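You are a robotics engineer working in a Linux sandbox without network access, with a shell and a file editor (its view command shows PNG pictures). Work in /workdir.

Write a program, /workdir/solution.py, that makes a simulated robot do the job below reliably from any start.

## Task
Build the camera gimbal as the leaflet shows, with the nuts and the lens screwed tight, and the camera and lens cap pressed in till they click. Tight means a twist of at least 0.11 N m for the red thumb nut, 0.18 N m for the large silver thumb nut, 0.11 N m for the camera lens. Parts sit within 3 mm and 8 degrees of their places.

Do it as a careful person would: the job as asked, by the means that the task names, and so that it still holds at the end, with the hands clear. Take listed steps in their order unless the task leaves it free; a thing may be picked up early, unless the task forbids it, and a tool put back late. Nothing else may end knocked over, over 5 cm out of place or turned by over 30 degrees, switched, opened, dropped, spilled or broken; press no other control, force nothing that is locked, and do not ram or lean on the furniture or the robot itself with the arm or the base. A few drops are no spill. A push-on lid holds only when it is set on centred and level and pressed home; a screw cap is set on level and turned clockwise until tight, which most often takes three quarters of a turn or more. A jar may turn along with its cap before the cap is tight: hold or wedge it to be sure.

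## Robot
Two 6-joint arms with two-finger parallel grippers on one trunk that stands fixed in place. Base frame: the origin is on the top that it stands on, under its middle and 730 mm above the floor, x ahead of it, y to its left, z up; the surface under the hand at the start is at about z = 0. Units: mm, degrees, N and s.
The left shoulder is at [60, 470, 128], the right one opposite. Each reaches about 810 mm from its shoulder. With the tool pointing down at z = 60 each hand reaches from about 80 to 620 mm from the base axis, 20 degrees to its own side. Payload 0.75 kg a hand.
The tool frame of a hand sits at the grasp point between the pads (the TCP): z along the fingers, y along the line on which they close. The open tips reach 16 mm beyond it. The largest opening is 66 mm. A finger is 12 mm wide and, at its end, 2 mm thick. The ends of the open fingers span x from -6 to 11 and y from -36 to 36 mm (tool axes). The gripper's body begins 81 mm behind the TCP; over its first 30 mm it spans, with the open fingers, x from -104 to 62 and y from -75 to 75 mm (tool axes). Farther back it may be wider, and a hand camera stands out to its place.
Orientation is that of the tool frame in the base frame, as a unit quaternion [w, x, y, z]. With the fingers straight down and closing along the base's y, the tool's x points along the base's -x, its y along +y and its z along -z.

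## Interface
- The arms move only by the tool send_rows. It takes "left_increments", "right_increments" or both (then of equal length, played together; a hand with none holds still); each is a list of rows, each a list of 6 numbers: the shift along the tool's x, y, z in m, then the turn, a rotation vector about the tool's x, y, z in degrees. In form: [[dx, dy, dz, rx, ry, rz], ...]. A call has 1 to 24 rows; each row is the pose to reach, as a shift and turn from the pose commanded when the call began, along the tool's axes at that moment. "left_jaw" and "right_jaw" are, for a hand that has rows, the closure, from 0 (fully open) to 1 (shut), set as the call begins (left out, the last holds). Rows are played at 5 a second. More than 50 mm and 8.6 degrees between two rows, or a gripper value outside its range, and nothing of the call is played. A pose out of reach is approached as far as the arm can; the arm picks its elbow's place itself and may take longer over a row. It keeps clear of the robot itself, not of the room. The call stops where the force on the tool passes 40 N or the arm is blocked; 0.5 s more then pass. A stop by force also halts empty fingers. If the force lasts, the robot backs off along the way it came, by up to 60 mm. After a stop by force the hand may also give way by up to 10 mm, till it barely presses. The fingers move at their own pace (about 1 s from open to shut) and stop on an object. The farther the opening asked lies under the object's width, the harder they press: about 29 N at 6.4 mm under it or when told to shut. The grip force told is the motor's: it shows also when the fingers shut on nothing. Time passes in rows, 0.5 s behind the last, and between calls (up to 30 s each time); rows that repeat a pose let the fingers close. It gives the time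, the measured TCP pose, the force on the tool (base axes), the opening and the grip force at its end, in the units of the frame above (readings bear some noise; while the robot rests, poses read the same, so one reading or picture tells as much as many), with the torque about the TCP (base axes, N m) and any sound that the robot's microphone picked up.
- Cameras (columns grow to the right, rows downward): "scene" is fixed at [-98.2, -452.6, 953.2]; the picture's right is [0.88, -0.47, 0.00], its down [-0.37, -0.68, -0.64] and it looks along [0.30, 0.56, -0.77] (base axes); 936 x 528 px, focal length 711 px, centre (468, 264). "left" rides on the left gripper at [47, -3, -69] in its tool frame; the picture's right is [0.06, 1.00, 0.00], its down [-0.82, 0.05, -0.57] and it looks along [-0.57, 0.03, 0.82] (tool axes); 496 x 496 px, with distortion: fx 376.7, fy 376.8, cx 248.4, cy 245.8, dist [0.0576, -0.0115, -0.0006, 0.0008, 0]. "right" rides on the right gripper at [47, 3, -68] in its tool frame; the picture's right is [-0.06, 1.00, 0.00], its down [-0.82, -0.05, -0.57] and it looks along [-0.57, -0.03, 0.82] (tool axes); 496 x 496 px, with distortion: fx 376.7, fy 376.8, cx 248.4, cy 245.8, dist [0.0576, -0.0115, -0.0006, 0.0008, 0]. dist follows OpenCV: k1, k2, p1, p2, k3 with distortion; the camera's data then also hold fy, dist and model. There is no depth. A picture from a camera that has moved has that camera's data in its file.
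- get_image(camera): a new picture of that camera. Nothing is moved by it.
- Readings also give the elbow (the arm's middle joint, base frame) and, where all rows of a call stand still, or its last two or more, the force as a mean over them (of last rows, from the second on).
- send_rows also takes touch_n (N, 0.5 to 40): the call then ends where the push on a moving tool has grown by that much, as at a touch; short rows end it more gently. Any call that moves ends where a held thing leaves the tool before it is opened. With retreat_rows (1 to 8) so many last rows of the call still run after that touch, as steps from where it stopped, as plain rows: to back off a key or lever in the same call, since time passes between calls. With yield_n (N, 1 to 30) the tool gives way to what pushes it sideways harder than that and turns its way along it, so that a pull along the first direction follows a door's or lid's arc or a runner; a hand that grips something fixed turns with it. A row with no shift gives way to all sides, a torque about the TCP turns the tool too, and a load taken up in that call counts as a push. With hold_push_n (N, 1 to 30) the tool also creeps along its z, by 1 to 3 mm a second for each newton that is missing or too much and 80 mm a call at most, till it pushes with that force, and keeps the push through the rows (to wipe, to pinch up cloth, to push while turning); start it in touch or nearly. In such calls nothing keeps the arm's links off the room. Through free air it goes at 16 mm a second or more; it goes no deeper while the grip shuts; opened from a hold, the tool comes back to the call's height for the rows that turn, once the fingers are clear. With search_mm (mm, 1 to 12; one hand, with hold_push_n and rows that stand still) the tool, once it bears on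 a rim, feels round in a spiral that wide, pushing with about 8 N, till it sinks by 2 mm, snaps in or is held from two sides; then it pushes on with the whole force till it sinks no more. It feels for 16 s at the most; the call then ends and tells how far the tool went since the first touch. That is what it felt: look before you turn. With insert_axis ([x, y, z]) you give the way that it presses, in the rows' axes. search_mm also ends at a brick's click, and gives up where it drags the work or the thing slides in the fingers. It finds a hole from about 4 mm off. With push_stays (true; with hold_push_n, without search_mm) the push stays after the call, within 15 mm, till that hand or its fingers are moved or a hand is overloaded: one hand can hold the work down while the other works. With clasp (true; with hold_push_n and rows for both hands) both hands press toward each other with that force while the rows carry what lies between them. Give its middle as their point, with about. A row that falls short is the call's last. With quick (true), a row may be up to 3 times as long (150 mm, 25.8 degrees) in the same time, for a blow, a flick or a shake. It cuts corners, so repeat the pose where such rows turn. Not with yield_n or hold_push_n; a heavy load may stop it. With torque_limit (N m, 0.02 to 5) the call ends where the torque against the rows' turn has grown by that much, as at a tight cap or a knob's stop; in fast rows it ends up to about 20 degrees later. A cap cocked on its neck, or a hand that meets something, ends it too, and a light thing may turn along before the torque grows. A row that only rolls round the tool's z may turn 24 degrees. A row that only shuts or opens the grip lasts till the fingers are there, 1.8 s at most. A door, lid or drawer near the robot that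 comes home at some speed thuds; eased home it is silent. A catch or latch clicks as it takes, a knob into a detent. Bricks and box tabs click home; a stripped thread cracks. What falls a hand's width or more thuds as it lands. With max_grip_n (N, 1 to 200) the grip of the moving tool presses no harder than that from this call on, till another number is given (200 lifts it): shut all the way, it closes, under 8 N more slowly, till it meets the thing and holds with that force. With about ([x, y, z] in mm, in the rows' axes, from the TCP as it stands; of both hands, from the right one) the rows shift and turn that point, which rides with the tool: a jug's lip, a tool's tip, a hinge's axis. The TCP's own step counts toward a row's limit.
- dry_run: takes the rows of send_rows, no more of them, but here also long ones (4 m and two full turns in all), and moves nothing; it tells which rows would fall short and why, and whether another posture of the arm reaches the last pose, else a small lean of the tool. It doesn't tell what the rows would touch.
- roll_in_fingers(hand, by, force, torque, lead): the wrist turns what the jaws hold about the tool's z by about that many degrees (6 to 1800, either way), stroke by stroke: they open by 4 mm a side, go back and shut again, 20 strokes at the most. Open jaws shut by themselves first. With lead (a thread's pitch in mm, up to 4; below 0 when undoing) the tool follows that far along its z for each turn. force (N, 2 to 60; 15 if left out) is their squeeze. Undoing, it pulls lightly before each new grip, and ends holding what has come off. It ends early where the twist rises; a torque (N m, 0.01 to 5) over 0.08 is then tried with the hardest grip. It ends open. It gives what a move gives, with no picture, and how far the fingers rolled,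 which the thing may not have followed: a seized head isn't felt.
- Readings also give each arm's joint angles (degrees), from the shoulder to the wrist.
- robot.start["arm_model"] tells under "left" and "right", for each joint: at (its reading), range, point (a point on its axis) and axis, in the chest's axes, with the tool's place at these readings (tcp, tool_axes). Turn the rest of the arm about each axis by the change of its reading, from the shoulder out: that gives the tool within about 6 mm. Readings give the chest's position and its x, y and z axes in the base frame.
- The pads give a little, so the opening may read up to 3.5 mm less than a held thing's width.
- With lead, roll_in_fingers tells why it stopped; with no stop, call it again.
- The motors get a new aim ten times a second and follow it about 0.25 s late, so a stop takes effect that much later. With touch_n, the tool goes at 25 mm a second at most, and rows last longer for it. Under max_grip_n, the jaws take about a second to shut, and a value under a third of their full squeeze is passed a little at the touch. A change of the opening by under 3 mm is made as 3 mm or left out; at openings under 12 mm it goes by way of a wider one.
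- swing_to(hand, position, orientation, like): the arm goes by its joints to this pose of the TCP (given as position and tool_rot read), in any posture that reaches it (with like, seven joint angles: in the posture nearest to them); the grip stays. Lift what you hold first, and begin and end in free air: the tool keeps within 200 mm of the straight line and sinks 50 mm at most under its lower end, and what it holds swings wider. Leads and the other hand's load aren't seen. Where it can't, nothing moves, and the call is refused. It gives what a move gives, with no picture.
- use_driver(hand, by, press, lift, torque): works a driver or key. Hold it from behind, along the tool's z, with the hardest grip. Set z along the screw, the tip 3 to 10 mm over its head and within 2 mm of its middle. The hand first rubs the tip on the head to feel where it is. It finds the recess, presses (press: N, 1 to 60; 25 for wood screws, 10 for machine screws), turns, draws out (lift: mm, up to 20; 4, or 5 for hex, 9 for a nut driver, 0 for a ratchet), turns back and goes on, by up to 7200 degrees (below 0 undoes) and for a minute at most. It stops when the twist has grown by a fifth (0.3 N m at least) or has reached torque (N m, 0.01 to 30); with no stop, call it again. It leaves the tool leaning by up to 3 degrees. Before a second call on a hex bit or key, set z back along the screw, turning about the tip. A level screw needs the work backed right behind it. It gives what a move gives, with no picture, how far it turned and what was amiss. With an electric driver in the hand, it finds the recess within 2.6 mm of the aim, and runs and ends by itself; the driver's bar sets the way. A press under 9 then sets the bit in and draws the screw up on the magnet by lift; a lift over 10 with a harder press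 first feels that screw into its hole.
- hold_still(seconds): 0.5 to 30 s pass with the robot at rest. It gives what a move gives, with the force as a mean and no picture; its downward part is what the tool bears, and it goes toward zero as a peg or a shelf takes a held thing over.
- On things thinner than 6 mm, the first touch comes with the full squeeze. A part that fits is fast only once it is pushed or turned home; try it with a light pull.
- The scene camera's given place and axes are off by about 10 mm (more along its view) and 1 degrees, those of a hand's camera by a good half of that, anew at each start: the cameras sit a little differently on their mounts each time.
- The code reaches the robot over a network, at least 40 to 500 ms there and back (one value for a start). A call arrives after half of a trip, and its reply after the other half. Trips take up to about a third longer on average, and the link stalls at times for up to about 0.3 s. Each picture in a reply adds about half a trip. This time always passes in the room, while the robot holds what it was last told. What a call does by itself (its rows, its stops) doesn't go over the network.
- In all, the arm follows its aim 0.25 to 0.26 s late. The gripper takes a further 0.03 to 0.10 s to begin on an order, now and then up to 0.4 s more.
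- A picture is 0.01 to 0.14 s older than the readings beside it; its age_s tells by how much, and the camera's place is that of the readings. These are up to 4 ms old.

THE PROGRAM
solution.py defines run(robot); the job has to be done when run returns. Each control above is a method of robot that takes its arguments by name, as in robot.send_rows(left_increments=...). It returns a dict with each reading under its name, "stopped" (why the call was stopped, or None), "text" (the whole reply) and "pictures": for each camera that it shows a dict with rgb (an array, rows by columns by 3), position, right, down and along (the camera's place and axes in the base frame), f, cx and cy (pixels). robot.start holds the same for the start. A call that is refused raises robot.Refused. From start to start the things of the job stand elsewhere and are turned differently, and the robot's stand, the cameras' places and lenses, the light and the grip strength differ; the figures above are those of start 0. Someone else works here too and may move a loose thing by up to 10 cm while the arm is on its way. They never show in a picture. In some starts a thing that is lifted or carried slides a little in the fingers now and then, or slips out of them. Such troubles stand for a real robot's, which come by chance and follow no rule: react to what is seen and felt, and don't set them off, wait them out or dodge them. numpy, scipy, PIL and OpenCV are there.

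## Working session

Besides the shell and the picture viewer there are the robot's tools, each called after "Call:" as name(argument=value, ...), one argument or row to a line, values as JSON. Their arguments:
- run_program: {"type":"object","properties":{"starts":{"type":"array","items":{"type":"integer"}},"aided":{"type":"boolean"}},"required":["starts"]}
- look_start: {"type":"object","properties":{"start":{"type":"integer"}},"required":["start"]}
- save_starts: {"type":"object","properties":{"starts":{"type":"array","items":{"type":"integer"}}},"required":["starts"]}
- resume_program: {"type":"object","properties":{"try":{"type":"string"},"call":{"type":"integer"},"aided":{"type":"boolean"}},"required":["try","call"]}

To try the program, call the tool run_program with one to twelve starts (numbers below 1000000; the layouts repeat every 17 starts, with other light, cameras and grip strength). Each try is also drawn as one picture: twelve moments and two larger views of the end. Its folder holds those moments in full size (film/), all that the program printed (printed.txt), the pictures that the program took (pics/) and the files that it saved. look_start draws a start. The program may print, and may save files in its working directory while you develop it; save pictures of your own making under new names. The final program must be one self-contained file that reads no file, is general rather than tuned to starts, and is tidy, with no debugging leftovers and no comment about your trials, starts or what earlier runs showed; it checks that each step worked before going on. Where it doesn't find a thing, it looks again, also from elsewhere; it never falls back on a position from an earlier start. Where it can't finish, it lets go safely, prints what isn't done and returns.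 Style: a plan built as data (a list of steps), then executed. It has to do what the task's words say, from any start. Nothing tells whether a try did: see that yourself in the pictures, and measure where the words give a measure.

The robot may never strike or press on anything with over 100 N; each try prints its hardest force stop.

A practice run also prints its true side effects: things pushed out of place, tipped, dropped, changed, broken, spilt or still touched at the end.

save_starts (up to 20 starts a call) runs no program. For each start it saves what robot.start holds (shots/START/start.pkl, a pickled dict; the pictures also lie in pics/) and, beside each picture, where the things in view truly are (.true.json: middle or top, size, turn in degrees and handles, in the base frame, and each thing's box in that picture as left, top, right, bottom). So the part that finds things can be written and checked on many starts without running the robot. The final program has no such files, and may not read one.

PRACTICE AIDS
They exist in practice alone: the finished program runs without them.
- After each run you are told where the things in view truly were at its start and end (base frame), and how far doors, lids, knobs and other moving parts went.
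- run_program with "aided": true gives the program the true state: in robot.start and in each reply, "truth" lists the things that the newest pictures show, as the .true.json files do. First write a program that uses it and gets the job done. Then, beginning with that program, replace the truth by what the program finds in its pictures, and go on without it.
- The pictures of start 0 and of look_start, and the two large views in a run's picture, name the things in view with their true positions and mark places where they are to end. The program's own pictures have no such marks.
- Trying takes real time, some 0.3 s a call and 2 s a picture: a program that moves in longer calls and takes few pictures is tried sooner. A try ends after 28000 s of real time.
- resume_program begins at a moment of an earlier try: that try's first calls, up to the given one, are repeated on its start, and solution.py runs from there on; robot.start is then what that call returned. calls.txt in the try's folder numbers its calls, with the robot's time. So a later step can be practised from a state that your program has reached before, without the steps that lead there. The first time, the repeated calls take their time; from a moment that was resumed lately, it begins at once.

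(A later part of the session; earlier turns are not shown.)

```bash
cd /workdir; cat src/50_bench.py src/60_survey.py
```

```text
# ---------------------------------------------------------------- keeping clear of things

CELL = 6.0
CELLS = np.stack(np.meshgrid(np.arange(0, 750, CELL), np.arange(-690, 690, CELL), [0.0], indexing="ij"), axis=-1)[:, :, 0]
POLE = lathe([(58, 0), (58, 420)], facets=16)


def cell_of(points):
    index = np.round((np.asarray(points)[..., :2] - CELLS[0, 0, :2]) / CELL).astype(int)
    return tuple(np.moveaxis(index.clip(0, np.array(CELLS.shape[:2]) - 1), -1, 0))


def footprint(part):
    """The cells under a part."""
    corners = np.array(cell_of(apply(part.frame, part.kind.hull.corners))[::-1], np.int32).T
    return cv2.fillConvexPoly(np.zeros(CELLS.shape[:2], np.uint8), cv2.convexHull(corners), 1) > 0


class Bench:
    """What stands on the table: the parts that are found, the kinds of those that aren't, and other things."""

    def __init__(self, robot):
        self.arms = self.builder, self.helper = Arm(robot, "left"), Arm(robot, "right")
        self.gimbal, self.stack, self.last_seen = None, {}, {}
        self.parts, self.missing = [], [kind for kind, count in KIT.items() for _ in range(count)]
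        self.open_mat = np.zeros(CELLS.shape[:2], bool)
        self.clutter = np.zeros((0, 3))

    def add(self, part):
        self.missing.remove(part.kind)
        self.parts.append(part)
        if part.kind.grips is BASE.grips:
            self.gimbal = part
        self.clutter = self.clutter[~grown(footprint(part), 3)[cell_of(self.clutter)]]

    def lose(self, part):
        self.parts.remove(part)
        self.missing.append(part.kind)
        self.last_seen[part.kind] = part.middle

    def enter(self, name, part):
        """Notes a part as fitted to the gimbal, in the gimbal's frame; or, with None, that it is not."""
        self.stack = {key: value for key, value in {**self.stack, name: part}.items() if value}
        solids = [solid for fitted in self.stack.values() for solid in fitted.solids()]
        self.gimbal.kind = Kind("gimbal", None, 360, BASE.grips, BASE.solids + solids)

    def chart(self, views):
        """Maps where the mat is free and what else stands on it."""
        levels = np.arange(0, 300, 12.0)
        voxels = CELLS[:, :, None] + levels[:, None] * [0, 0, 1]
        carved, taken = np.zeros(voxels.shape[:3], bool), np.zeros_like(self.open_mat)
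        known = [solid for part in self.parts for solid in part.solids()]
        for view in views:
            pixels, free = view.project(voxels), view.free(known)
            near = np.linalg.norm(CELLS - view.eye, axis=2) < 2.3 * view.eye[2]
            carved |= view.lookup(free & ~grown(~view.bare, 1), pixels) & (voxels[..., 2] < view.eye[2] - 20)
            taken |= view.lookup(free & ~view.bare, pixels[:, :, 0]) & near
        under_parts = np.any([grown(footprint(part), 3) for part in self.parts], axis=0)
        under_robot = np.any([np.linalg.norm((CELLS - centre)[..., :2], axis=2) < radius
                              for centre, radius in [(0, 80)] + [(arm.shoulder, 135) for arm in self.arms]], axis=0)
        taken &= ~(carved[..., 0] | under_parts | under_robot) & (CELLS[..., 0] > 70)
        self.open_mat = (carved[..., 0] | under_parts) & ~under_robot
        # Space that is only seen against other things can't be carved. So shallow things count as low,
        # deep ones as no steeper than a leaning board, and what lies beside the mat as a wall.
        deep, run = binary_opening(taken, np.ones((22, 1))), np.zeros(taken.shape)
        for row in range(1, len(run)):
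            run[row] = (run[row - 1] + CELL) * deep[row]
        filled = taken[..., None] & ~carved & (levels < np.where(deep, 25 + 2.1 * run, 75)[..., None])
        filled[:, self.open_mat.sum(axis=0) < 12] = True
        self.clutter = voxels[filled & ~binary_erosion(filled, border_value=1)]

    def room(self, *ignored):
        """For each cell, how far the mat round it is free."""
        free = self.open_mat.copy()
        for part in self.parts:
            free &= part in ignored or ~footprint(part)
        return CELL * distance_transform_edt(free)

    def obstacles(self, *ignored):
        return np.concatenate([apply(part.frame, part.kind.cloud) for part in self.parts if part not in ignored]
                              + [POLE.samples[::2], self.clutter])

    def neighbours(self, part):
        """The solids of the other parts that may hide some of this one."""
        return [solid for other in self.parts if other not in [part] + [arm.held for arm in self.arms]
                and np.linalg.norm(other.middle - part.middle) < other.kind.radius + part.kind.radius + 50
                for solid in other.solids()]


def clearance(tool, body, obstacles):
    """The least distance between a body that rides on the tool and the things round it."""
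    near = apply(inverse(tool), obstacles[(abs(obstacles - tool[:3, 3]) < 230).all(axis=1)])
    return min(solid.distance(near).min(initial=99) for solid in body)


def body_of(arm, opening=None):
    load = [arm.held.kind.hull.moved(arm.hold)] if arm.held else []
    return fingers(arm.opening if opening is None else opening) + HOUSING + load


def joint_path(stops):
    """Joint angles in short steps through the stops."""
    path = []
    for start, end in zip(stops, stops[1:]):
        count = int((abs(end - start) / [4, 4, 5, 7, 7, 7.5]).max()) + 1
        path += list(np.linspace(start, end, count + 1)[1:])
    return path


def route(bench, arm, tool, then=()):
    """A path to a pose that passes over everything, or None. The arm must be able to go on to further poses."""
    body, obstacles = body_of(arm), bench.obstacles(arm.held)
    corners = np.concatenate([solid.corners for solid in body])
    ends = arm.tool, tool
    gaps = [clearance(end, body, obstacles) - 2 for end in ends]

    def passable(joints):
        here = arm.tool_at(joints)
        needed = min(20, *[gap + 0.1 * np.linalg.norm((here - end)[:2, 3]) for gap, end in zip(gaps, ends)])
        return arm.allows(joints, 4) and clearance(here, body, obstacles) >= needed

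    bottoms = [apply(end, corners)[:, 2].min() for end in ends]
    far = np.linalg.norm((ends[0] - ends[1])[:2, 3]) > 60
    lowest = far * (max(kind.height for kind in [YOKE, *bench.missing]) + 8)
    levels = [lowest] + [level for level in (70, 100, 130, 160, 190) if level > max(lowest, min(bottoms))]

    def path_over(level, reach):
        stops = [arm.joints]
        for end, bottom in zip(ends, bottoms):
            distance, direction = arm.bearing(wrist_of(end))
            shift = rot_z(direction) @ [np.clip(distance, 215, reach) - distance, 0, max(0, level - bottom)]
            stops.append(arm.joints_to(pose(shift) @ end))
        return joint_path(stops + [arm.joints_to(tool)])

    paths = itertools.starmap(path_over, itertools.product(levels, (600, 520, 450)))
    for path in itertools.islice((path for path in paths if all(map(passable, path[2:]))), 0, 7, 3):
        if arm.can_follow(path + [arm.joints_to(further) for further in then]):
            return [joints for joints, last in zip(path, [arm.joints] + path) if abs(joints - last).max() > 0.01]
    return None


def travel(bench, arm, tool, **options):
    path = route(bench, arm, tool)
    if path is None:
        raise Setback(f"no free way for the {arm.side} hand")
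    stopped = arm.follow(path, **options)
    if stopped:
        raise Setback(f"the {arm.side} hand was stopped on its way: {stopped}")


# ---------------------------------------------------------------- finding the parts

# The hand's distance, inward direction and height from the shoulder's foot; its roll, lean and bank.
SURVEY = [(290, 2, 210, 0, -12, 0), (190, 5, 210, 0, -30, 0), (330, 28, 210, 0, -12, 0),
          (200, 35, 210, 0, -15, 0), (230, 65, 210, 0, -12, 0), (390, 48, 210, 0, -12, 0),
          (350, 68, 210, 0, -12, 0), (490, 68, 190, -100, 0, -15), (470, 60, 200, -40, 0, 0),
          (460, 56, 200, 70, 0, 0), (430, 55, 200, 150, 15, 0), (390, 40, 190, 90, 0, 15),
          (340, 55, 130, 20, -15, -15), (330, 45, 130, -60, 10, 15), (380, 30, 190, -90, 0, -15),
          (380, 40, 200, -150, 20, 0), (320, 15, 130, -30, 10, 0)]
PARK = (290, 0, 210, 0, 0, 0)


def station(arm, distance, inward, height, roll, lean, bank):
    heading = rot_z(-arm.sign * inward)
    rotation = heading @ turn((arm.sign * bank, 0, 0)) @ rot_y(-lean) @ tool_rotation(arm.sign * roll)
    return pose(arm.shoulder * [1, 1, 0] + heading @ [distance, 0, height], rotation)


def park(bench, arm):
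    rest = station(arm, *PARK)
    if np.linalg.norm((arm.tool - rest)[:3, 3]) > 30:
        travel(bench, arm, rest)


def make_way_for(bench, arm):
    for other in bench.arms:
        if other is not arm:
            park(bench, other)


def tour(arm):
    """Pictures from all the stations, which lie high over everything."""
    views = []
    for place in [*SURVEY, PARK]:
        if not arm.follow(joint_path([arm.joints, arm.joints_to(station(arm, *place))]), opening=FULL_OPENING):
            arm.send([np.zeros(6)] * 2)
            views.append(arm.look())
    arm.mat = mat_colour([view.rgb for view in views])
    return views


def finger_corners():
    return np.concatenate([(FINGER_EDGES + [0, FULL_OPENING / 2, 0]) * [1, side, 1] for side in BOTH])


def finger_pixels(views):
    """Where the open fingers' corners lie in an arm's pictures, from the median of them."""
    view = copy.copy(views[0])
    view.rgb = np.median([other.rgb for other in views], axis=0).astype(np.uint8)
    view.forget()
    corners = finger_corners()
    lines = [np.linspace(a, b, int(np.linalg.norm(b - a) / 1.5) + 2)[1:-1] for a, b in corners]
    points = apply(view.tool, np.concatenate(lines))
    tangents = np.concatenate([np.gradient(line, axis=0) for line in lines]) @ view.tool[:3, :3].T
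    found = align(view, lambda motion: (apply(motion, points), tangents @ motion[:3, :3].T), view.tool @ view.arm.mount,
                  np.array([8, 8, 8, 0.6, 0.6, 0.6]), grid((14, 0.9), (14, 0.9), (14, 2), 0, 0, 0))
    shift = (inverse(found.frame @ view.tool) @ view.camera - view.arm.mount)[:3, 3]
    view.arm.set_errors(view.arm.errors + np.r_[np.zeros(9), shift, np.zeros(5)])
    return view.project(apply(found.frame @ view.tool, corners))


Sighting = namedtuple("Sighting", "kind frame quality view")


def blobs(view, free):
    """The patches that aren't mat, with their holes filled."""
    mask = cv2.morphologyEx((free & ~view.bare).astype(np.uint8), cv2.MORPH_OPEN, np.ones((3, 3), np.uint8))
    for contour in cv2.findContours(mask, cv2.RETR_EXTERNAL, cv2.CHAIN_APPROX_SIMPLE)[0]:
        if cv2.contourArea(contour) > 90:
            yield cv2.drawContours(np.zeros_like(mask), [contour], 0, 1, -1).astype(bool)


def centroid(mask):
    moments = cv2.moments(mask.astype(np.uint8))
    return np.array([moments["m10"], moments["m01"]]) / max(moments["m00"], 1)


def off_colour(view, kind, mask):
    """How far the things in a mask are from a kind's colour, which gloss may pale; up to 1 is a match."""
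    if kind.tint is None:
        return 0.0
    shades = np.linspace(kind.tint, (0.28, 0.12, kind.tint[2]), 5)[:3]
    return np.linalg.norm((view.tints[mask & ~view.bare].mean(axis=0) - shades) / [0.25, 0.2, 1.4], axis=1).min()


def overlay(view, kind, blob, free):
    """The standing pose in which a part covers a blob best, and how well."""
    level = np.concatenate([solid.samples[:, 2] for solid in kind.face]).mean() * 0.6
    middle = view.on_level(centroid(blob), level)
    distance = np.linalg.norm(middle - view.eye)
    rated = [(0, None)]
    if distance < 480 and 0.2 < blob.sum() / (np.pi * (kind.radius * view.focal[0] / distance)**2) < 3.2:
        for yaw in np.arange(0, kind.period or 1, 12):
            frame = pose(middle * [1, 1, 0], rot_z(yaw))
            for _ in range(2):
                shown = view.silhouette(kind.face, frame) & free
                frame = pose(middle - view.on_level(centroid(shown), level)) @ frame if shown.any() else frame
            shown = view.silhouette(kind.face, frame) & free
            rated.append((np.count_nonzero(shown & blob) / np.count_nonzero(shown | blob), frame))
    return max(rated, key=lambda entry: entry[0])


def cover(view, part, free):
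    """How much of a part's place a view shows, and how much of that is taken by something."""
    if not view.lookup(view.valid, view.project(part.middle)):
        return 0.0, 0.0
    whole = view.silhouette(part.kind.face, part.frame)
    shown = whole & free
    return shown.sum() / max(whole.sum(), 1), (shown & ~view.bare).sum() / max(shown.sum(), 1)


def stands_out(view, part, free):
    """Whether a part is well in view, fills its outline and has mat round it."""
    shown, taken = cover(view, part, free)
    whole = view.silhouette(part.kind.solids, part.frame)
    rim = grown(whole, 5) & ~grown(whole, 3) & free
    return shown > 0.7 and taken > 0.65 and rim.sum() > 20 and view.bare[rim].mean() > 0.7


def sightings(view, kinds, unsure=0.0, blockers=()):
    """The parts of these kinds that a view shows; unsure is the doubt in its height."""
    found, free = [], view.free(blockers)
    for blob in blobs(view, free):
        rivals = []
        for kind in kinds:
            strange = off_colour(view, kind, blob)
            overlap, frame = overlay(view, kind, blob, free) if strange < 1 else (0, None)
            if overlap > 0.6:
                pitch, turned = np.linalg.norm(frame[:3, 3] - view.eye) / 150, kind.period > 0
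                steps = grid((3 * pitch, pitch), (3 * pitch, pitch), 0, 0, 0, (9, 1.5) if turned else 0)
                best = max((fit(view, kind.solids, frame @ pose(rotation=rot_z(yaw)), (20, 20, unsure, 0, 0, 20 * turned),
                                steps, blockers) for yaw in range(0, kind.period or 1, 180)), key=lambda each: each.quality)
                if best.quality > FAIR_FIT + 0.05 and stands_out(view, Part(kind, best.frame), free):
                    rivals.append(Sighting(kind, best.frame, best.quality * overlap * (1 - 0.3 * strange), view))
        found += sorted(rivals, key=lambda sighting: sighting.quality)[-1:]
    view.forget()
    return found


def is_gone(view, part, free):
    shown, taken = cover(view, part, free)
    return shown > 0.6 and taken < 0.3


def take_stock(bench, views, seen):
    """Enters the best attested of the sighted parts, as far as they are missing."""
    frees, rated = [view.free() for view in views], []
    for sighting in seen:
        mates = [other for other in seen if other.kind is sighting.kind
                 and np.linalg.norm((other.frame - sighting.frame)[:3, 3]) < 10]
        nearness = [other.quality / np.linalg.norm(other.frame[:3, 3] - other.view.eye) for other in mates]
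        if mates[np.argmax(nearness)] is sighting:
            part = Part(sighting.kind, sighting.frame)
            denials = sum(is_gone(view, part, free) for view, free in zip(views, frees))
            rated.append((sum(other.quality for other in mates) - denials, part))
    for support, part in sorted(rated, key=lambda entry: -entry[0]):
        if support > 0 and part.kind in bench.missing and not any(part.overlaps(other) for other in bench.parts):
            bench.add(part)


ERROR_SIZES = np.array([1.3, 0.5, 0.5, 3, 3, 3, 8, 5, 3, 8, 8, 8, 0.6, 0.6, 0.6, 0.3, 0.3])


def calibrate(arms, views, seen, fingertips, tolerances, touches=()):
    """Finds the errors with which all sightings of a round part fall on one place.

    Sightings of a kind count as the same part while they are about a tolerance apart. touches
    are arms with joint angles at which their fingertips lay on the table.
    """
    seen = [sighting for sighting in seen if not sighting.kind.period]
    pixels = [s.view.project(Part(s.kind, s.frame).middle) for s in seen]
    pairs = np.array([(i, j) for (i, a), (j, b) in itertools.combinations(enumerate(seen), 2)
                      if a.kind is b.kind and a.view is not b.view]).reshape(-1, 2).T
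    firsts = [next(view for view in views if view.arm is arm) for arm in arms]

    def measure(errors):
        for arm, own in zip(arms, errors.reshape(len(arms), -1)):
            arm.set_errors(own)
        for view in views:
            view.locate()
        places = np.array([s.view.on_level(pixel, s.kind.height / 2) for s, pixel in zip(seen, pixels)])
        tips = [view.project(apply(view.tool, finger_corners())) - tip for view, tip in zip(firsts, fingertips)]
        heights = [4 * apply(arm.tool_at(joints), TIPS)[2] for arm, joints in touches]
        return places, np.r_[(places[pairs[0]] - places[pairs[1]])[:, :2].ravel(), np.ravel(tips), heights]

    errors, prior = np.concatenate([arm.errors for arm in arms]), 1 / np.tile(ERROR_SIZES, len(arms))**2
    for tolerance in tolerances:
        places, misses = measure(errors)
        slopes = np.array([measure(errors + 0.01 * unit)[1] - misses for unit in np.eye(len(errors))]) / 0.01
        rays = places - [s.view.eye for s in seen]
        blur = ((rays**2).sum(axis=1) / rays[:, 2] / 1200)**2
        doubt = blur[pairs[0]] + blur[pairs[1]] + tolerance**2 / 4
        weights = np.exp(-(misses[:2 * len(doubt)].reshape(-1, 2)**2).sum(axis=1) / (10 * doubt))
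        partners = np.bincount(pairs.ravel(), np.tile(weights, 2), len(seen)) + 1
        weights = np.repeat(4 * weights / (partners[pairs[0]] + partners[pairs[1]]) / doubt, 2)
        weights = np.r_[weights, np.full(len(misses) - len(weights), 5.0)]
        errors = errors - np.linalg.solve(slopes * weights @ slopes.T + np.diag(prior), slopes * weights @ misses + prior * errors)
    measure(errors)


def touch_table(bench, arm):
    """Joint angles at which the fingertips lie on the table, at free spots all over the arm's reach."""
    spots, touches = CELLS[bench.room() > 40], []
    for distance, inward in ((220, 35), (350, 25), (500, 25), (510, 60), (350, 60)):
        spot = spots[np.linalg.norm(spots - station(arm, distance, inward, 0, 0, 0, 0)[:3, 3], axis=1).argmin()]
        tool = pose(spot + [0, 0, TIPS[2]], tool_rotation(arm.bearing(spot)[1]))
        roomy = clearance(tool, fingers(6) + HOUSING, bench.obstacles()) > 12
        if roomy and route(bench, arm, raised(tool, 50), [tool]):
            travel(bench, arm, raised(tool, 50), opening=6)
            arm.slide(raised(tool, 5), pace=8)
            if arm.feel_down(6):
                touches.append((arm, arm.joints))
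            arm.slide(raised(tool, 50))
    return touches


def survey(bench):
    """Calibrates the arms on the parts themselves and on the table, finds the parts and maps the rest."""
    tours = [tour(arm) for arm in bench.arms]
    views, fingertips = sum(tours, []), [finger_pixels(own) for own in tours]
    for view in views:
        view.locate()
    seen = [sighting for view in views for sighting in sightings(view, (BLUE, WHITE, RED, MOTOR, CAP), unsure=10)]
    calibrate(bench.arms, views, seen, fingertips, np.geomspace(30, 1, 14))
    seen = [sighting for view in views for sighting in sightings(view, KIT)]
    take_stock(bench, views, seen)
    bench.chart(views)
    calibrate(bench.arms, views, seen, fingertips, (2, 1, 1), touch_table(bench, bench.builder))


def search(bench, kind, near):
    """Looks for a missing part, first round a point and then farther afield."""
    places = [(arm, station(arm, distance, inward, 200, roll, lean, 0)) for arm in bench.arms
              for distance, lean in ((200, -20), (330, -10), (470, 0)) for inward in (5, 26, 47, 68) for roll in (0, 90, -90)]
    wanted = bench.missing.count(kind)
    for arm, tool in sorted(places, key=lambda place: np.linalg.norm(apply(place[1], (-10, 0, 200))[:2] - near[:2])):
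        make_way_for(bench, arm)
        if arm.allows(arm.joints_to(tool)) and route(bench, arm, tool):
            travel(bench, arm, tool, opening=FULL_OPENING)
            view = arm.look()
            for part in [part for part in bench.parts if is_gone(view, part, view.free())]:
                bench.lose(part)
            take_stock(bench, [view], sightings(view, set(bench.missing)))
            if bench.missing.count(kind) < wanted:
                return
    raise Setback(f"the {kind.name} is nowhere to be seen")
```

```bash
cd /workdir; cat src/70_handling.py src/80_mounting.py
```

```text
# ---------------------------------------------------------------- picking up and putting down

Grasp = namedtuple("Grasp", "grip yaw lean")
LEANS = (0, 15, -15, 30, -25, 42)
BEST_REACH = 340


def grasp_pose(frame, grasp):
    """The tool pose of a grasp on a part at frame. A round part lies near the wrist's roll axis."""
    rotation = tool_rotation(grasp.yaw, grasp.lean)
    tips = TIPS * [0.25 if grasp.grip.yaws is None else 1, 1, 1]
    return frame @ pose(grasp.grip.tips - rotation @ tips + [0, 0, abs(grasp.lean) / 12], rotation)


def jaw_room(grip):
    return min(FULL_OPENING, grip.width + 18)


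def approach_height(kind, grip):
    return max(kind.height - grip.tips[2] + 22, 40)


def backed(tool, distance):
    return tool @ pose((0, 0, -distance))


def awkwardness(arm, tool, rise, opening, obstacles):
    """How ill a pose suits, with the way to it along the fingers: inf where it can't be used."""
    tools = tool, backed(tool, rise)
    if not all(arm.allows(arm.joints_to(each)) for each in tools):
        return math.inf
    gap = min(clearance(each, fingers(opening) + HOUSING, obstacles) for each in tools)
    effort = abs(arm.joints_to(tool)[5]) / 30 + arm.bearing(tool[:3, 3])[0] / 50
    return effort - min(gap, 12) if gap > 3 else math.inf


def ranked(options, cost):
    """The options whose cost is finite, cheapest first."""
    costs = np.array([cost(option) for option in options])
    return [options[index] for index in np.argsort(costs) if costs[index] < math.inf]


def grasps(bench, arm, part, lean):
    """The best few grasps that the arm has a way to."""
    obstacles, heading = bench.obstacles(part), arm.bearing(part.middle)[1] - yaw_of(part.frame)
    options = [Grasp(grip, yaw, lean) for grip in part.kind.grips for yaw in grip.yaws or heading + np.arange(-150, 151, 15)]
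    for grasp in ranked(options, lambda grasp: awkwardness(
            arm, grasp_pose(part.frame, grasp), approach_height(part.kind, grasp.grip), jaw_room(grasp.grip), obstacles))[:5]:
        tool = grasp_pose(part.frame, grasp)
        make_way_for(bench, arm)
        if route(bench, arm, backed(tool, approach_height(part.kind, grasp.grip)), [tool]):
            yield grasp


def spot(bench, view, part, doubt=8, swing=8, about=(0, 0)):
    """Updates where a standing part is from a close view, or takes it off the bench if it isn't there.

    It may have shifted by doubt, and turned by swing about a point of its own.
    """
    pitch, turned = np.linalg.norm(part.middle - view.eye) / 125, part.kind.period > 0
    blockers, found = bench.neighbours(part) + view.load, Fit(part.frame, 0.0, 0)
    for wider, coarser in ((1, 1), (2.5, 1.5)):
        if found.quality < GOOD_FIT:
            shifts, turns = (doubt * wider, pitch * coarser), (max(swing, 6 * wider), 1.5 * coarser)
            other = fit(view, part.kind.solids, part.frame, (doubt, doubt, 0, 0, 0, swing * turned),
                        grid(shifts, shifts, 0, 0, 0, turns if turned else 0), blockers, part.frame @ pose((*about, 0)))
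            found = other if other.samples > 20 and other.quality > found.quality + 0.05 else found
    if found.quality < FAIR_FIT or is_gone(view, Part(part.kind, found.frame), view.free(blockers)):
        bench.lose(part)
        raise Setback(f"the {part.kind.name} is not where it was")
    part.frame = standing(found.frame)


def check_hold(view, arm):
    """Updates how the part sits in the fingers."""
    part, turned = arm.held, arm.held.kind.period > 0
    pivot = view.tool @ pose(TIPS)
    found = fit(view, part.kind.solids, view.tool @ arm.hold, (1, 0.4, 0.02, 0.05, 0.05, turned), pivot=pivot)
    if found.quality < FAIR_FIT:
        raise Setback(f"the {part.kind.name} has shifted in the fingers")
    arm.hold, part.frame = inverse(view.tool) @ found.frame, found.frame


def grips_well(arm, grip):
    return grip.width - min(4.5, 0.6 * grip.width) < arm.opening < grip.width + 2.5


def squeeze(arm, kind, grip):
    arm.set_jaws(0, grip.force)
    if not grips_well(arm, grip):
        raise Setback(f"the fingers missed the {kind.name}")


def pick_up(bench, arm, part, grasp):
    rise = approach_height(part.kind, grasp.grip)
    travel(bench, arm, backed(grasp_pose(part.frame, grasp), rise), opening=jaw_room(grasp.grip))
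    spot(bench, arm.look(), part)
    tool = grasp_pose(part.frame, grasp)
    arm.slide(backed(tool, rise - 15))
    if arm.slide(backed(tool, 1), pace=7):
        raise Setback(f"the fingers met something over the {part.kind.name}")
    arm.settle(tool, within=0.8)
    squeeze(arm, part.kind, grasp.grip)
    hold = inverse(arm.tool) @ part.frame
    arm.held, arm.hold = part, pose((0, -apply(hold, grasp.grip.tips)[1], 0)) @ hold
    arm.source, arm.clicked = part.frame, False
    if arm.slide(raised(arm.tool, 30)):
        raise Setback(f"the {part.kind.name} could not be lifted")


def let_go(arm, rise):
    """Opens the fingers and draws the hand back."""
    part, arm.held = arm.held, None
    part.frame = arm.tool @ arm.hold
    arm.set_jaws(min(FULL_OPENING, arm.opening + 12))
    arm.slide(backed(arm.tool, rise), pace=9)


def put_down(bench, arm, frame):
    part = arm.held
    travel(bench, arm, raised(frame @ inverse(arm.hold), 30))
    arm.slide(raised(frame @ inverse(arm.hold), 2), pace=7)
    arm.feel_down(3)
    let_go(arm, approach_height(part.kind, part.kind.grips[0]))
    part.frame = standing(part.frame)
    spot(bench, arm.look(), part)


def distances(points, centre):
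    return np.linalg.norm((points - centre)[..., :2], axis=-1)


def unhandiness(bench, points):
    """How far points lie outside the zone in which the builder works best."""
    offsets = points - bench.builder.shoulder
    inward = np.degrees(np.arctan2(-bench.builder.sign * offsets[..., 1], offsets[..., 0]))
    return np.maximum(abs(distances(offsets, 0) - BEST_REACH) - 60, 0) + 6 * np.maximum(abs(inward - 38) - 28, 0)


def free_place(bench, arm, part, hold, costs):
    """The cheapest frame at which an arm can put down a part that it holds so; costs is a map of the cells."""
    room, obstacles, grip = bench.room(part), bench.obstacles(part), part.kind.grips[0]
    wrist = apply(inverse(hold), (0, 0, -HAND))
    reach = distances(CELLS, arm.shoulder)
    costs = costs + 2 * np.maximum(reach - 540, 0) - np.minimum(room - part.kind.radius, 45)
    usable = (room > 0.5 * part.kind.radius + 18) & (reach < 580 + np.hypot(*wrist[:2])) & (costs < math.inf)
    usable[1::2] = usable[:, 1::2] = False
    for point in CELLS[usable][np.argsort(costs[usable])][:250]:
        frames = [frame for frame in (pose(point, rot_z(yaw)) for yaw in range(0, 360, 20))
                  if room[cell_of(apply(frame, part.kind.cloud))].min() > 18]
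        frames = ranked(frames, lambda frame: awkwardness(
            arm, frame @ inverse(hold), approach_height(part.kind, grip), jaw_room(grip), obstacles))
        if frames:
            return frames[0]
    return None


def relay(bench, part, costs):
    """Moves a part to a cheaper place on the table, with the arm that has to lean its hand least."""
    for lean, arm in itertools.product(LEANS, bench.arms):
        for grasp in grasps(bench, arm, part, lean):
            frame = free_place(bench, arm, part, inverse(grasp_pose(np.eye(4), grasp)), costs)
            if frame is not None:
                pick_up(bench, arm, part, grasp)
                return put_down(bench, arm, frame)
    raise Setback(f"neither hand can move the {part.kind.name}")


def locate(bench, kind):
    """The handiest part of a kind."""
    if not any(part.kind is kind for part in bench.parts):
        search(bench, kind, bench.last_seen.get(kind, CELLS.mean(axis=(0, 1))))
    return min((part for part in bench.parts if part.kind is kind), key=lambda part: unhandiness(bench, part.middle))


def fetch(bench, kind):
    """Takes a part into the builder's upright hand, by way of handier places where need be."""
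    part, costs = locate(bench, kind), unhandiness(bench, CELLS)
    for _ in range(4):
        for grasp in grasps(bench, bench.builder, part, 0):
            return pick_up(bench, bench.builder, part, grasp)
        elsewhere = (distances(CELLS, part.middle) > 30) & (costs <= max(costs[cell_of(part.middle)] - 30, 0))
        relay(bench, part, np.where(elsewhere, costs, math.inf))
    raise Setback(f"the {kind.name} can't be brought within reach")


def choose_site(bench, base):
    """The place at which to build: handy, clear of tall things, and with few parts to be moved away."""
    tall = np.zeros_like(bench.open_mat)
    fixed = bench.obstacles(*bench.parts)
    tall[cell_of(fixed[(fixed[:, 2] > 100) & (fixed[:, 2] < 150)])] = True
    costs = (abs(distances(CELLS, bench.builder.shoulder) - BEST_REACH) / 2 + unhandiness(bench, CELLS)
             + 2 * np.maximum(200 - CELL * distance_transform_edt(~tall), 0)
             + sum((20 + part.kind.radius / 2) * in_the_way(part, CELLS) for part in bench.parts if part is not base))
    costs[bench.room(*bench.parts) < 110] = math.inf
    return CELLS[np.unravel_index(costs.argmin(), costs.shape)]


def in_the_way(part, site):
    return distances(site, part.middle) < 108 + part.kind.radius


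def set_up_site(bench):
    """Puts the mounting plate where the builder can work all round it."""
    base, handy = locate(bench, BASE), unhandiness(bench, CELLS)
    site = choose_site(bench, base)
    offsets = distances(CELLS, site)
    for part in [part for part in bench.parts if part is not base and in_the_way(part, site)]:
        relay(bench, part, np.where(offsets > 135 + part.kind.radius, handy, math.inf))
    for _ in range(4):
        if distances(base.middle, site) < 22:
            return
        relay(bench, base, np.where(offsets < distances(base.middle, site) - 10, 3 * offsets, math.inf))
    raise Setback("the mounting plate can't be brought to a free place")


# ---------------------------------------------------------------- mounting

# Where a part goes on the mounting plate: its axis, the heights of its foot at which it can catch,
# and the one at which it comes to rest. The hand aims by the edges inside mark, which it sees from
# peek (ahead, aside and above); with no peek the part hides them, and the hand looks beforehand.
Fitting = namedtuple("Fitting", "name kind at entries rest mark peek")


def column(at, radius, foot):
    return lathe([(radius, foot), (radius, 200)], at, 16)


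def find_axis(bench, view, at, mark, swing=6):
    """The frame on the table under a place of the gimbal, as the edges inside mark show it."""
    gimbal, wide = bench.gimbal, np.ptp(mark.corners[:, 0]) > 60
    spot(bench, view, gimbal, 6, swing, at)
    found = fit(view, gimbal.kind.solids, gimbal.frame, (1, 1, 0, 0, 0, 2 * wide), blockers=view.load,
                pivot=gimbal.frame @ pose((*at, 0)), focus=mark)
    return standing((found.frame if found.quality > FAIR_FIT else gimbal.frame) @ pose((*at, 0)))


def hand_over(bench, at, height, roll=0):
    """The pose of the builder's upright hand with its fingertips over a place of the gimbal."""
    point = apply(bench.gimbal.frame, (*at, height + TIPS[2]))
    return pose(point, tool_rotation(bench.builder.bearing(point)[1] + roll))


def inspect(bench, at, height, mark):
    """Looks down at a place of the gimbal with the empty hand."""
    locate(bench, bench.gimbal.kind)
    make_way_for(bench, bench.builder)
    travel(bench, bench.builder, hand_over(bench, at, height), opening=FULL_OPENING)
    return find_axis(bench, bench.builder.look(), at, mark)


def surroundings(bench, fitting, level):
    """What stands round a part on the gimbal, above a level."""
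    obstacles, axis = bench.obstacles(bench.builder.held), apply(bench.gimbal.frame, (*fitting.at, 0))
    return obstacles[(distances(obstacles, axis) > fitting.kind.grips[0].width / 2 + 2) & (obstacles[:, 2] > level + 1)]


def best_turn(bench, fitting):
    """The turn about its axis with which the held part is set on most easily."""
    arm, grip = bench.builder, fitting.kind.grips[0]
    seat, obstacles = bench.gimbal.frame @ pose((*fitting.at, fitting.rest)), surroundings(bench, fitting, fitting.rest)
    turns = ranked([pose(rotation=rot_z(yaw)) for yaw in range(0, 360, fitting.kind.period or 10)],
                   lambda each: awkwardness(arm, seat @ each @ inverse(arm.hold), 50, grip.width + 12, obstacles))
    if not turns:
        raise Setback(f"no room for the hand to fit the {fitting.name}")
    return turns[0]


def foot_height(arm):
    return (arm.tool @ arm.hold)[2, 3]


def feel_in(arm, tool, entry, rest):
    """Lowers the held part past a rim on its way to rest; tool is the pose with its foot on that rim."""
    joints = arm.joints_to(tool)
    hover = arm.tool_at(joints - arm.shoulder_step(joints, 2))
    arm.slide(raised(hover, 1), pace=6)
    arm.settle(hover, arm.hold[:3, 3])
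    arm.dip(foot_height(arm) - entry + 2)
    for attempt in range(3):
        if attempt:
            arm.wiggle()
        arm.dip(2.2)
        if foot_height(arm) < max(entry - 3, rest + 1.2):
            return True
        if attempt and foot_height(arm) > entry - 0.3:
            break
    return False


def confirm(bench, fitting, swing=6):
    """Checks, from more sides where need be, that a fitted part is at its place."""
    arm, fitted = bench.builder, bench.stack[fitting.name]
    others = BASE.solids + [solid for part in bench.stack.values() if part is not fitted for solid in part.solids()]
    for side in (None, 0, 70, -70):
        if side is not None:
            travel(bench, arm, hand_over(bench, fitting.at, bench.gimbal.kind.height + 30, side), opening=FULL_OPENING)
        view = arm.look()
        spot(bench, view, bench.gimbal, 6, swing, fitting.at)
        place = bench.gimbal.frame @ fitted.frame
        found = fit(view, fitted.kind.solids, place, (0.5, 0.5, 0.5, 0, 0, 0), blockers=moved(others, bench.gimbal.frame))
        if found.quality > FAIR_FIT and np.linalg.norm((found.frame - place)[:3, 3]) < 2.5:
            return
    bench.enter(fitting.name, None)
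    bench.parts.append(Part(fitted.kind, place))
    bench.lose(bench.parts[-1])
    raise Setback(f"the {fitting.name} is not at its place")


def lower_onto(bench, fitting, axis):
    """Slides the held part down onto its place; axis is that place if it can't be seen past the part."""
    arm, top, turned = bench.builder, fitting.entries[0], best_turn(bench, fitting)
    ahead, aside, above = fitting.peek or (0, 0, 25)
    for _ in range(4 if fitting.peek else 2):
        over = bench.gimbal.frame @ pose((*fitting.at, top + above)) @ turned @ inverse(arm.hold)
        travel(bench, arm, over @ pose((-ahead, aside, 0)))
        view = arm.look()
        check_hold(view, arm)
        if fitting.peek:
            axis = find_axis(bench, view, fitting.at, fitting.mark)
        goal = axis @ turned @ inverse(arm.hold)
        if ahead or aside:
            arm.slide(raised(goal, top + 15))
        if all(feel_in(arm, raised(goal, entry), entry, fitting.rest) for entry in fitting.entries):
            if foot_height(arm) > fitting.rest + 3:
                arm.slide(raised(goal, fitting.rest + 1), pace=6)
            if arm.feel_down(5) and abs(foot_height(arm) - fitting.rest) < 3.5:
                return Part(fitting.kind, pose((*fitting.at, fitting.rest)) @ turned)
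        arm.slide(raised(goal, top + 10), pace=8)
    raise Setback(f"the {fitting.name} won't go on")


def set_on(bench, fitting):
    """Fetches a part, slides it onto its place and lets go."""
    arm = bench.builder
    locate(bench, bench.gimbal.kind)
    if fitting.name not in bench.stack:
        axis = None if fitting.peek else inspect(bench, fitting.at, fitting.entries[0] + 50, fitting.mark)
        fetch(bench, fitting.kind)
        bench.enter(fitting.name, lower_onto(bench, fitting, axis))
        bench.parts.remove(arm.held)
        let_go(arm, 50)
    else:
        inspect(bench, fitting.at, bench.gimbal.kind.height + 30, fitting.mark)
    confirm(bench, fitting)


def free_sweep(bench, fitting, tool, opening):
    """The pose from which the last joint can turn farthest with the hand clear, and the angle at which it ends."""
    arm, body, obstacles = bench.builder, fingers(opening) + HOUSING, surroundings(bench, fitting, tool[2, 3] - TIPS[2] - 4)
    joints, rolls = arm.joints_to(tool), np.arange(-156, 157, 3)
    clear = [clearance(arm.tool_at(np.r_[joints[:5], roll]), body, obstacles) > 1.5 for roll in rolls]
    runs = [[roll for roll, _ in run] for fine, run in itertools.groupby(zip(rolls, clear), lambda pair: pair[1]) if fine]
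    sweep = min(runs, key=lambda run: abs(np.mean(run)) - 10 * len(run), default=[])
    if len(sweep) < 10:
        raise Setback(f"no room to turn the {fitting.name}")
    return arm.tool_at(np.r_[joints[:5], sweep[0]]), sweep[-1]


def wrench(arm, last, torque):
    """Turns on in small steps against the twist; gives the twist that was kept up."""
    twists = [0.0, 0.0]
    while arm.aim[5] < last and len(twists) < 14 and min(twists[-2:]) < torque + 0.08:
        arm.send([[0, 0, 0, 0, 0, 4]] * 2)
        twists.append(arm.twist)
    return max(min(twists[-2:]), np.mean(twists[-4:]))


def screw_tight(bench, fitting, seat, pitch, torque):
    """Runs a part down its thread stroke by stroke, bearing on it so that the gimbal stays, and tightens it."""
    arm, kind, grip = bench.builder, fitting.kind, fitting.kind.grips[0]
    opening, mark = grip.width + 7, column(fitting.at, kind.radius + 1, seat)
    height, snug = bench.stack[fitting.name].frame[2, 3], False

    def stroke_at(axis):
        tool = pose(axis[:3, 3] + [0, 0, max(height, seat) + grip.tips[2] + TIPS[2]], tool_rotation(0))
        return free_sweep(bench, fitting, tool, opening)

    start, last = stroke_at(inspect(bench, fitting.at, bench.gimbal.kind.height + 30, mark))
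    travel(bench, arm, raised(start, kind.height + 15), opening=opening)
    arm.slide(start, pace=7)
    while height > seat - 3 * pitch:
        start, last = stroke_at(find_axis(bench, arm.look(), fitting.at, mark, 30 if snug else 8))
        arm.settle(start, TIPS * [0, 0, 1], within=0.6)
        squeeze(arm, kind, grip)
        arm.bear_down(12)
        first, pace = arm.joints[5], 23 if height > seat + 1.5 * pitch else 14
        if snug:
            twist = wrench(arm, last, torque)
            tight, snug = twist > torque + 0.05, twist > 0.08
        else:
            tight, snug = False, bool(arm.spin(last, pace, torque_limit=0.1)["stopped"]) or arm.twist > 0.09
        height -= pitch * max(arm.joints[5] - first, 10) / 360
        arm.relax()
        if tight and height > (seat + fitting.rest) / 2:
            raise Setback(f"the {fitting.name} binds before it is down")
        bench.enter(fitting.name, Part(kind, pose((*fitting.at, seat if tight else max(height, seat)))))
        if tight:
            arm.set_jaws(opening + 2)
            arm.slide(raised(arm.tool, 50), pace=9)
            return confirm(bench, fitting, 30)
        arm.spin(first, wait=3, opening=opening)
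    raise Setback(f"the {fitting.name} turns without getting tight")


def press_home(bench, fitting, seat, opening):
    """Presses a part down with the fingertips, harder and harder, till it clicks."""
    arm, kind = bench.builder, fitting.kind
    top = fitting.rest + kind.solids[0].corners[:, 2].max()
    axis = inspect(bench, fitting.at, top + 40, column(fitting.at, kind.radius + 1, fitting.rest))
    tool = min((axis @ pose((0, 0, top), tool_rotation(yaw)) @ pose(-TIPS) for yaw in (90, 270)),
               key=lambda each: abs(arm.joints_to(each)[5]))
    travel(bench, arm, raised(tool, 25), opening=opening)
    arm.slide(raised(tool, 4), pace=6)
    arm.settle(raised(tool, 2), within=0.8)
    arm.feel_down(4)
    for force in (10, 15, 20, 24, 28, 31, 34):
        clicked = arm.clicked
        if arm.bear_down(force)["stopped"] or clicked:
            break
    arm.slide(raised(tool, 40), pace=7)
    if not arm.clicked:
        raise Setback(f"the {fitting.name} did not click")
    bench.enter(fitting.name, Part(kind, pose((*fitting.at, seat))))
    confirm(bench, fitting)
```

```bash
cd /workdir; cat src/90_plan.py dev/dbg.py dev/e.py dev/go.sh dev/lg.sh dev/mk.sh dev/show.py
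```

```text
# ---------------------------------------------------------------- the plan

Step = namedtuple("Step", "text action arguments")
MIDDLE = (0, 0)
TRIES = 8


def slide_on(*fitting):
    return [Step(f"put on the {fitting[0]}", set_on, [Fitting(*fitting)])]


def screw_on(*fitting, seat, pitch, torque):
    return slide_on(*fitting) + [Step(f"tighten the {fitting[0]}", screw_tight, [Fitting(*fitting), seat, pitch, torque])]


def press_in(*fitting, seat, opening):
    return slide_on(*fitting) + [Step(f"press the {fitting[0]} home", press_home, [Fitting(*fitting), seat, opening])]


def make_plan():
    corners = list(enumerate(STUDS, 1))
    plan = [Step("find the parts", survey, []), Step("set out the mounting plate", set_up_site, [])]
    for number, at in corners:
        plan += slide_on(f"blue damper {number}", BLUE, at, [47], 6, column(at, 2.8, 7), (0, 0, 25))
    plan += slide_on("floating plate", FLOAT, MIDDLE, [47], 22, column(MIDDLE, 64, 23), None)
    for number, at in corners:
        plan += slide_on(f"white damper {number}", WHITE, at, [47], 26, column(at, 2.8, 27), (0, 0, 25))
    for number, at in corners:
        plan += screw_on(f"red thumb nut {number}", RED, at, [47], 42.5, column(at, 10, 32), (0, 0, 38),
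                         seat=38, pitch=0.8, torque=0.11)
    plan += slide_on("pan motor", MOTOR, MIDDLE, [51.5, 45.5], 26, column(MIDDLE, 8, 27), (20, 0, 45))
    plan += slide_on("yoke", YOKE, MIDDLE, [62, 51.5], 46, column(MIDDLE, 22, 27), (20, 0, 45))
    plan += screw_on("silver thumb nut", SILVER, MIDDLE, [62], 59.2, column(MIDDLE, 4.5, 53), (0, 0, 55),
                     seat=52, pitch=1.25, torque=0.18)
    plan += press_in("camera", CAMERA, MIDDLE, [92], 77, column(MIDDLE, 51, 53), (0, 55, 40), seat=76, opening=38)
    plan += screw_on("lens", LENS, MIDDLE, [120], 116.7, column(MIDDLE, 13, 113), (20, 0, 45), seat=114, pitch=0.8, torque=0.11)
    plan += press_in("lens cap", CAP, MIDDLE, [144], 138.6, column(MIDDLE, 19, 115), (20, 0, 45), seat=137.5, opening=16)
    return plan


def free_hands(bench):
    """Brings both hands, empty, up and out of the way; what they still hold goes back to where it stood."""
    for arm in sorted(bench.arms, key=lambda arm: arm.tool[2, 3]):
        arm.relax()
        if arm.held and arm.opening < 0.4 * arm.held.kind.grips[0].width:
            part, arm.held = arm.held, None
            part.frame = standing(arm.tool)
            bench.lose(part)
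        if not arm.held:
            arm.set_jaws(min(FULL_OPENING, arm.opening + 8))
        if arm.tool[2, 3] < 180:
            arm.slide(backed(arm.tool, 50), pace=8)
        if arm.held:
            put_down(bench, arm, arm.source)


def attempt(bench, step, failures):
    """Does a step, afresh after each setback; tells whether it got done."""
    for count in range(TRIES):
        try:
            if count:
                free_hands(bench)
            step.action(bench, *step.arguments)
            return True
        except failures as failure:
            print(f"{step.text}: {failure}")
    return False


def withdraw(bench):
    free_hands(bench)
    for arm in bench.arms:
        park(bench, arm)


def run(robot):
    bench, plan, failures = Bench(robot), make_plan(), (Setback, robot.Refused)
    undone = list(itertools.dropwhile(lambda step: attempt(bench, step, failures), plan))
    attempt(bench, Step("take the hands away", withdraw, []), failures)
    print("Not done: " + "; ".join(step.text for step in undone) if undone else "The gimbal is built.")


# ======================= dev only
import pickle, os, time, json, sys, traceback
np.set_printoptions(suppress=True,precision=2,linewidth=220)
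cv2.setNumThreads(1)
class Counter:
    def __init__(s,robot,n=0): s.r=robot; s.start=robot.start; s.Refused=robot.Refused; s.n=n; s.last=robot.start; s.truth=robot.start.get('truth')
    def __getattr__(s,name):
        f=getattr(s.r,name)
        def g(**kw):
            s.n+=1; out=f(**kw)
            if name=='dry_run':
                if 'fall short' in out['text']: say('  dry',out['text'][:200].replace('\n',' '))
                return out
            if name!='get_image': s.last=out
            elif out.get('truth'): s.truth=out['truth']
            t=[l for l in out['text'].split('\n') if l and not l.startswith(('left','right','chest','clock','truth','stops so far'))] if name!='get_image' else []
            if t: say('  >',name,{k:v for k,v in kw.items() if 'incr' not in k and k not in('position','orientation')},[l[:230] for l in t])
            return out
        return g
DBG={'robot':None,'n':0}
def say(*a):
    with open('log.txt','a') as f: print(f"[{DBG['robot'].n} {DBG['robot'].last['clock']:.0f}s]",*a,file=f)
def state(arm,tag=''):
    r=DBG['robot'].last; say(tag,'tcp',arm.tool[:3,3],'tilt %.1f'%tilt_of(arm.tool),'q6 %.0f'%arm.joints[5],'w',arm.opening,'Fz',arm.push,'Mz',arm.twist,*(['part',(arm.tool@arm.hold)[:3,3]] if arm.held else []))
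def true(name,near=None):
    T=[t for t in DBG['robot'].truth or [] if name in t['name']]
    if near is not None and T: T=[min(T,key=lambda t:np.linalg.norm(np.array(t['centre'])-near))]
    return [(t['centre'],t['yaw'],t['tilt'],t['foot_top_z']) for t in T]
_fit=fit
def fit(view,solids,frame,spread,steps=None,blockers=(),pivot=None,focus=None):
    f=_fit(view,solids,frame,spread,steps,blockers,pivot,focus); who=sys._getframe(1).f_code.co_name; n=DBG['robot'].n
    if who=='sightings': return f
    c=np.zeros(3) if pivot is None or who=='check_hold' else apply(inverse(frame),pivot[:3,3])
    say('  fit',who,'q %.2f n %d'%(f.quality,f.samples),'at',apply(f.frame,c),'moved',apply(f.frame,c)-apply(frame,c),turn_vector(f.frame[:3,:3]@frame[:3,:3].T).round(1))
    if DBG.get('im',(0,))[0] is not view: DBG['im']=(view,cv2.resize((255*(view.rgb[:,:,::-1]/255.)**.7).astype(np.uint8),None,fx=2,fy=2,interpolation=cv2.INTER_CUBIC),[0])
    _,im,k=DBG['im']; P=view.outline(moved(solids,f.frame),view.fingers()+list(blockers))[0]
    if focus is not None: P=P[focus.moved(f.frame).distance(P)<0]
    for u in view.project(P): cv2.circle(im,tuple(np.round((u*2+.5)*8).astype(int)),10,[(0,255,255),(255,255,0),(255,0,255),(0,255,0)][k[0]%4],-1,cv2.LINE_AA,3)
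    k[0]+=1; os.makedirs('fits',exist_ok=True); cv2.imwrite(f'fits/{n:04d}.jpg',im,[cv2.IMWRITE_JPEG_QUALITY,85])
    return f
def watch(owner,name,show):
    g=getattr(owner,name) if owner else globals()[name]
    def h(*a,**k):
        n=DBG['robot'].n; r=g(*a,**k); show(a,r,DBG['robot'].n-n); return r
    setattr(owner,name,h) if owner else globals().__setitem__(name,h)
watch(Arm,'settle',lambda a,r,n:say('  settle',n,r))
watch(Arm,'dip',lambda a,r,n:state(a[0],'  dip %.1f went %.1f'%(a[1],r)))
watch(Arm,'wiggle',lambda a,r,n:state(a[0],'  wiggle'))
watch(Arm,'feel_down',lambda a,r,n:state(a[0],'  feel_down %s %d'%(r,n)))
watch(Arm,"spin",lambda a,r,n:len(a)>2 and state(a[0],"  spin"))
watch(None,'wrench',lambda a,r,n:state(a[0],'  wrench %.3f %s'%(r,[l[5][2] for l in LOG[-n+1:]])))
watch(None,'pick_up',lambda a,r,n:state(a[1],' picked %s by %s lean %d at %s'%(a[2].kind.name,a[1].side,a[3].lean,a[2].frame[:2,3].round())))
watch(None,'put_down',lambda a,r,n:say(' put down',a[2][:2,3]))
watch(None,'choose_site',lambda a,r,n:say(' site',r,'base',a[1].middle))
watch(None,'search',lambda a,r,n:say(' search done',a[1].name,n))
watch(None,'calibrate',lambda a,r,n:say(' calib',*[x.errors for x in a[0]],*([np.array([apply(x.tool_at(q),TIPS)[2] for x,q in a[5]])] if len(a)>5 else [])))
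watch(None,'survey',lambda a,r,n:say(' parts',[(p.kind.name,*p.frame[:2,3].round().astype(int).tolist()) for p in a[0].parts],'missing',[k.name for k in a[0].missing]))
KINDS={k.name:k for k in KIT}
class Pk(pickle.Pickler):
    def persistent_id(s,o):
        if o is DBG['robot']: return 'robot'
        if o is BASE.grips: return 'grips'
        if isinstance(o,Kind) and KINDS.get(o.name) is o: return o.name
        if isinstance(o,type) and o.__name__ in globals() and o.__module__==__name__: return 'class '+o.__name__
class Un(pickle.Unpickler):
    def persistent_load(s,k): return DBG['robot'] if k=='robot' else BASE.grips if k=='grips' else globals()[k[6:]] if k.startswith('class ') else KINDS[k]
def save_state(bench,extra=None):
    os.makedirs('ck',exist_ok=True); n=DBG['robot'].n
    with open(f'ck/{n}.pkl','wb') as f: Pk(f).dump((n,bench,extra))
    say('CHECKPOINT',extra,'cpu %.0f'%time.process_time())
def load_state(path):
    DBG['robot'].n,bench,extra=Un(open(path,'rb')).load(); return bench,extra
LOG=[]
_send=Arm.send
def send(self,rows,opening=None,**o):
    r=_send(self,rows,opening,**o); s=self.side
    LOG.append((DBG['robot'].n,s,self.aim.copy(),self.joints.copy(),r.get(s+'_mean force',r[s+'_force']),r[s+'_moment'],self.way.copy(),self.opening,r['stopped']))
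    return r
Arm.send=send
def dump(): pickle.dump(LOG,open('sends.pkl','wb'))
def begin(robot,ck=None):
    robot=DBG['robot']=Counter(robot)
    if not ck: return Bench(robot),None
    run,n=ck.split('/'); import glob
    return load_state(glob.glob(f'/workdir/runs/{run}*/ck/{n}.pkl')[0])
_print=print
def print(*a,**k):
    if 'file' in k: return _print(*a,**k)
    say('PRINT',*a); _print(*a)
def play(bench,first=None,last=None,tries=4):
    global TRIES; TRIES=tries
    plan=make_plan(); names=[s.text for s in plan]; F=(Setback,DBG['robot'].Refused)
    try:
        for step in plan[names.index(first)+1 if first else 0:names.index(last)+1 if last else None]:
            say('STEP',step.text)
            if not attempt(bench,step,F): print('GAVE UP',step.text); break
            save_state(bench,step.text); dump()
        else:
            if not last: attempt(bench,Step('away',withdraw,[]),F); print('DONE')
    except Exception: print(traceback.format_exc()[-700:])
    dump()
_ls=load_state
def load_state(path):
    b,e=_ls(path)
    for a in b.arms: [a.__dict__.setdefault(k,v) for k,v in dict(adrift=True,clicked=False,source=None).items()]
    return b,e
def restack(bench,done):
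    plan=make_plan(); names=[s.text for s in plan]; bench.stack={}
    for s in plan[2:names.index(done)+1]:
        f=s.arguments[0]; bench.enter(f.name,Part(f.kind,pose((*f.at,f.rest if len(s.arguments)==1 else s.arguments[1]))))
_begin=begin
def begin(robot,ck=None):
    b,d=_begin(robot,ck)
    if d and b.stack: restack(b,d)
    return b,d

NAMES={'mounting plate':'mounting plate','silver thumb nut':'silver','camera':'survey camera','lens':'camera lens'}
_check_hold=check_hold
def check_hold(view,arm):
    k=arm.held.kind; was=view.tool@arm.hold; pivot=view.tool@pose(TIPS)
    f=_fit(view,k.solids,was,(4,0.5,4,2,10,3*(k.period>0)),grid((6,1),0,(6,2),0,(18,6),0),pivot=pivot)
    say('  HOLD',k.name,'q %.2f'%f.quality,difference(pivot,f.frame@inverse(was)@pivot).round(1),'w',arm.opening,'est',apply(was,(0,0,k.height/2)).round(1),'true',true(NAMES.get(k.name,k.name),was[:3,3]))
    _check_hold(view,arm)
def run(robot):
    bench,done=begin(robot,None); play(bench,done,None)
#!/bin/bash
# usage: dev/go.sh CK|- LAST|-   : dev build that plays from a checkpoint to a step
cd /workdir
ck=None; [ "$1" != "-" ] && ck="'$1'"
last=None; [ -n "$2" ] && [ "$2" != "-" ] && last="'$2'"
cat > dev/e.py <<F
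def run(robot):
    bench,done=begin(robot,$ck); play(bench,done,$last)
F
dev/mk.sh dev/dbg.py dev/e.py
#!/bin/bash
# usage: dev/lg.sh RUN [tail lines] [extra grep -v pattern]
cd /workdir; f=$(ls -d runs/$1*/log.txt | head -1)
cut -c1-170 $f | grep -v "fit spot\|  dry \|settle [1-5] \|CHECKPOINT" | awk '/STEP/{t=($0~/tighten/)} !(t&&/find_axis/)' | grep -v "${3:-zzzz}" | sed 's/stopped in row/row/; s/; the commanded.*//; s/  */ /g' | tail -${2:-60}
#!/bin/bash
# usage: dev/mk.sh extra dev files...   (no arguments: the final program)
cd /workdir; cat src/*.py "$@" > solution.py; python3 -m py_compile solution.py
import sys,cv2,glob,os
from mont import montage
run=glob.glob(f'runs/{sys.argv[1]}*')[0]; cols=int(sys.argv[2]); scale=float(sys.argv[3])
calls=[int(l.split()[0]) for l in open(run+'/calls.txt') if 'get_image' in l]; pics=sorted([p for p in glob.glob(run+'/pics/*.png') if int(os.path.basename(p).split('_')[0])>0],key=lambda p:int(os.path.basename(p).split('_')[0]))
P=dict(zip(calls[::-1],pics[::-1]))
if os.path.exists('view/a.png'): os.remove('view/a.png')
ims=[cv2.imread(f'{run}/fits/{int(n):04d}.jpg') if glob.glob(f'{run}/fits/{int(n):04d}.jpg') else cv2.resize((255*(cv2.imread(P[int(n)])/255.)**.7).astype('uint8'),None,fx=2,fy=2) for n in sys.argv[4:]]
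montage([cv2.resize(i,None,fx=scale,fy=scale,interpolation=cv2.INTER_AREA) for i in ims],cols,'view/a.png',sys.argv[4:])
```

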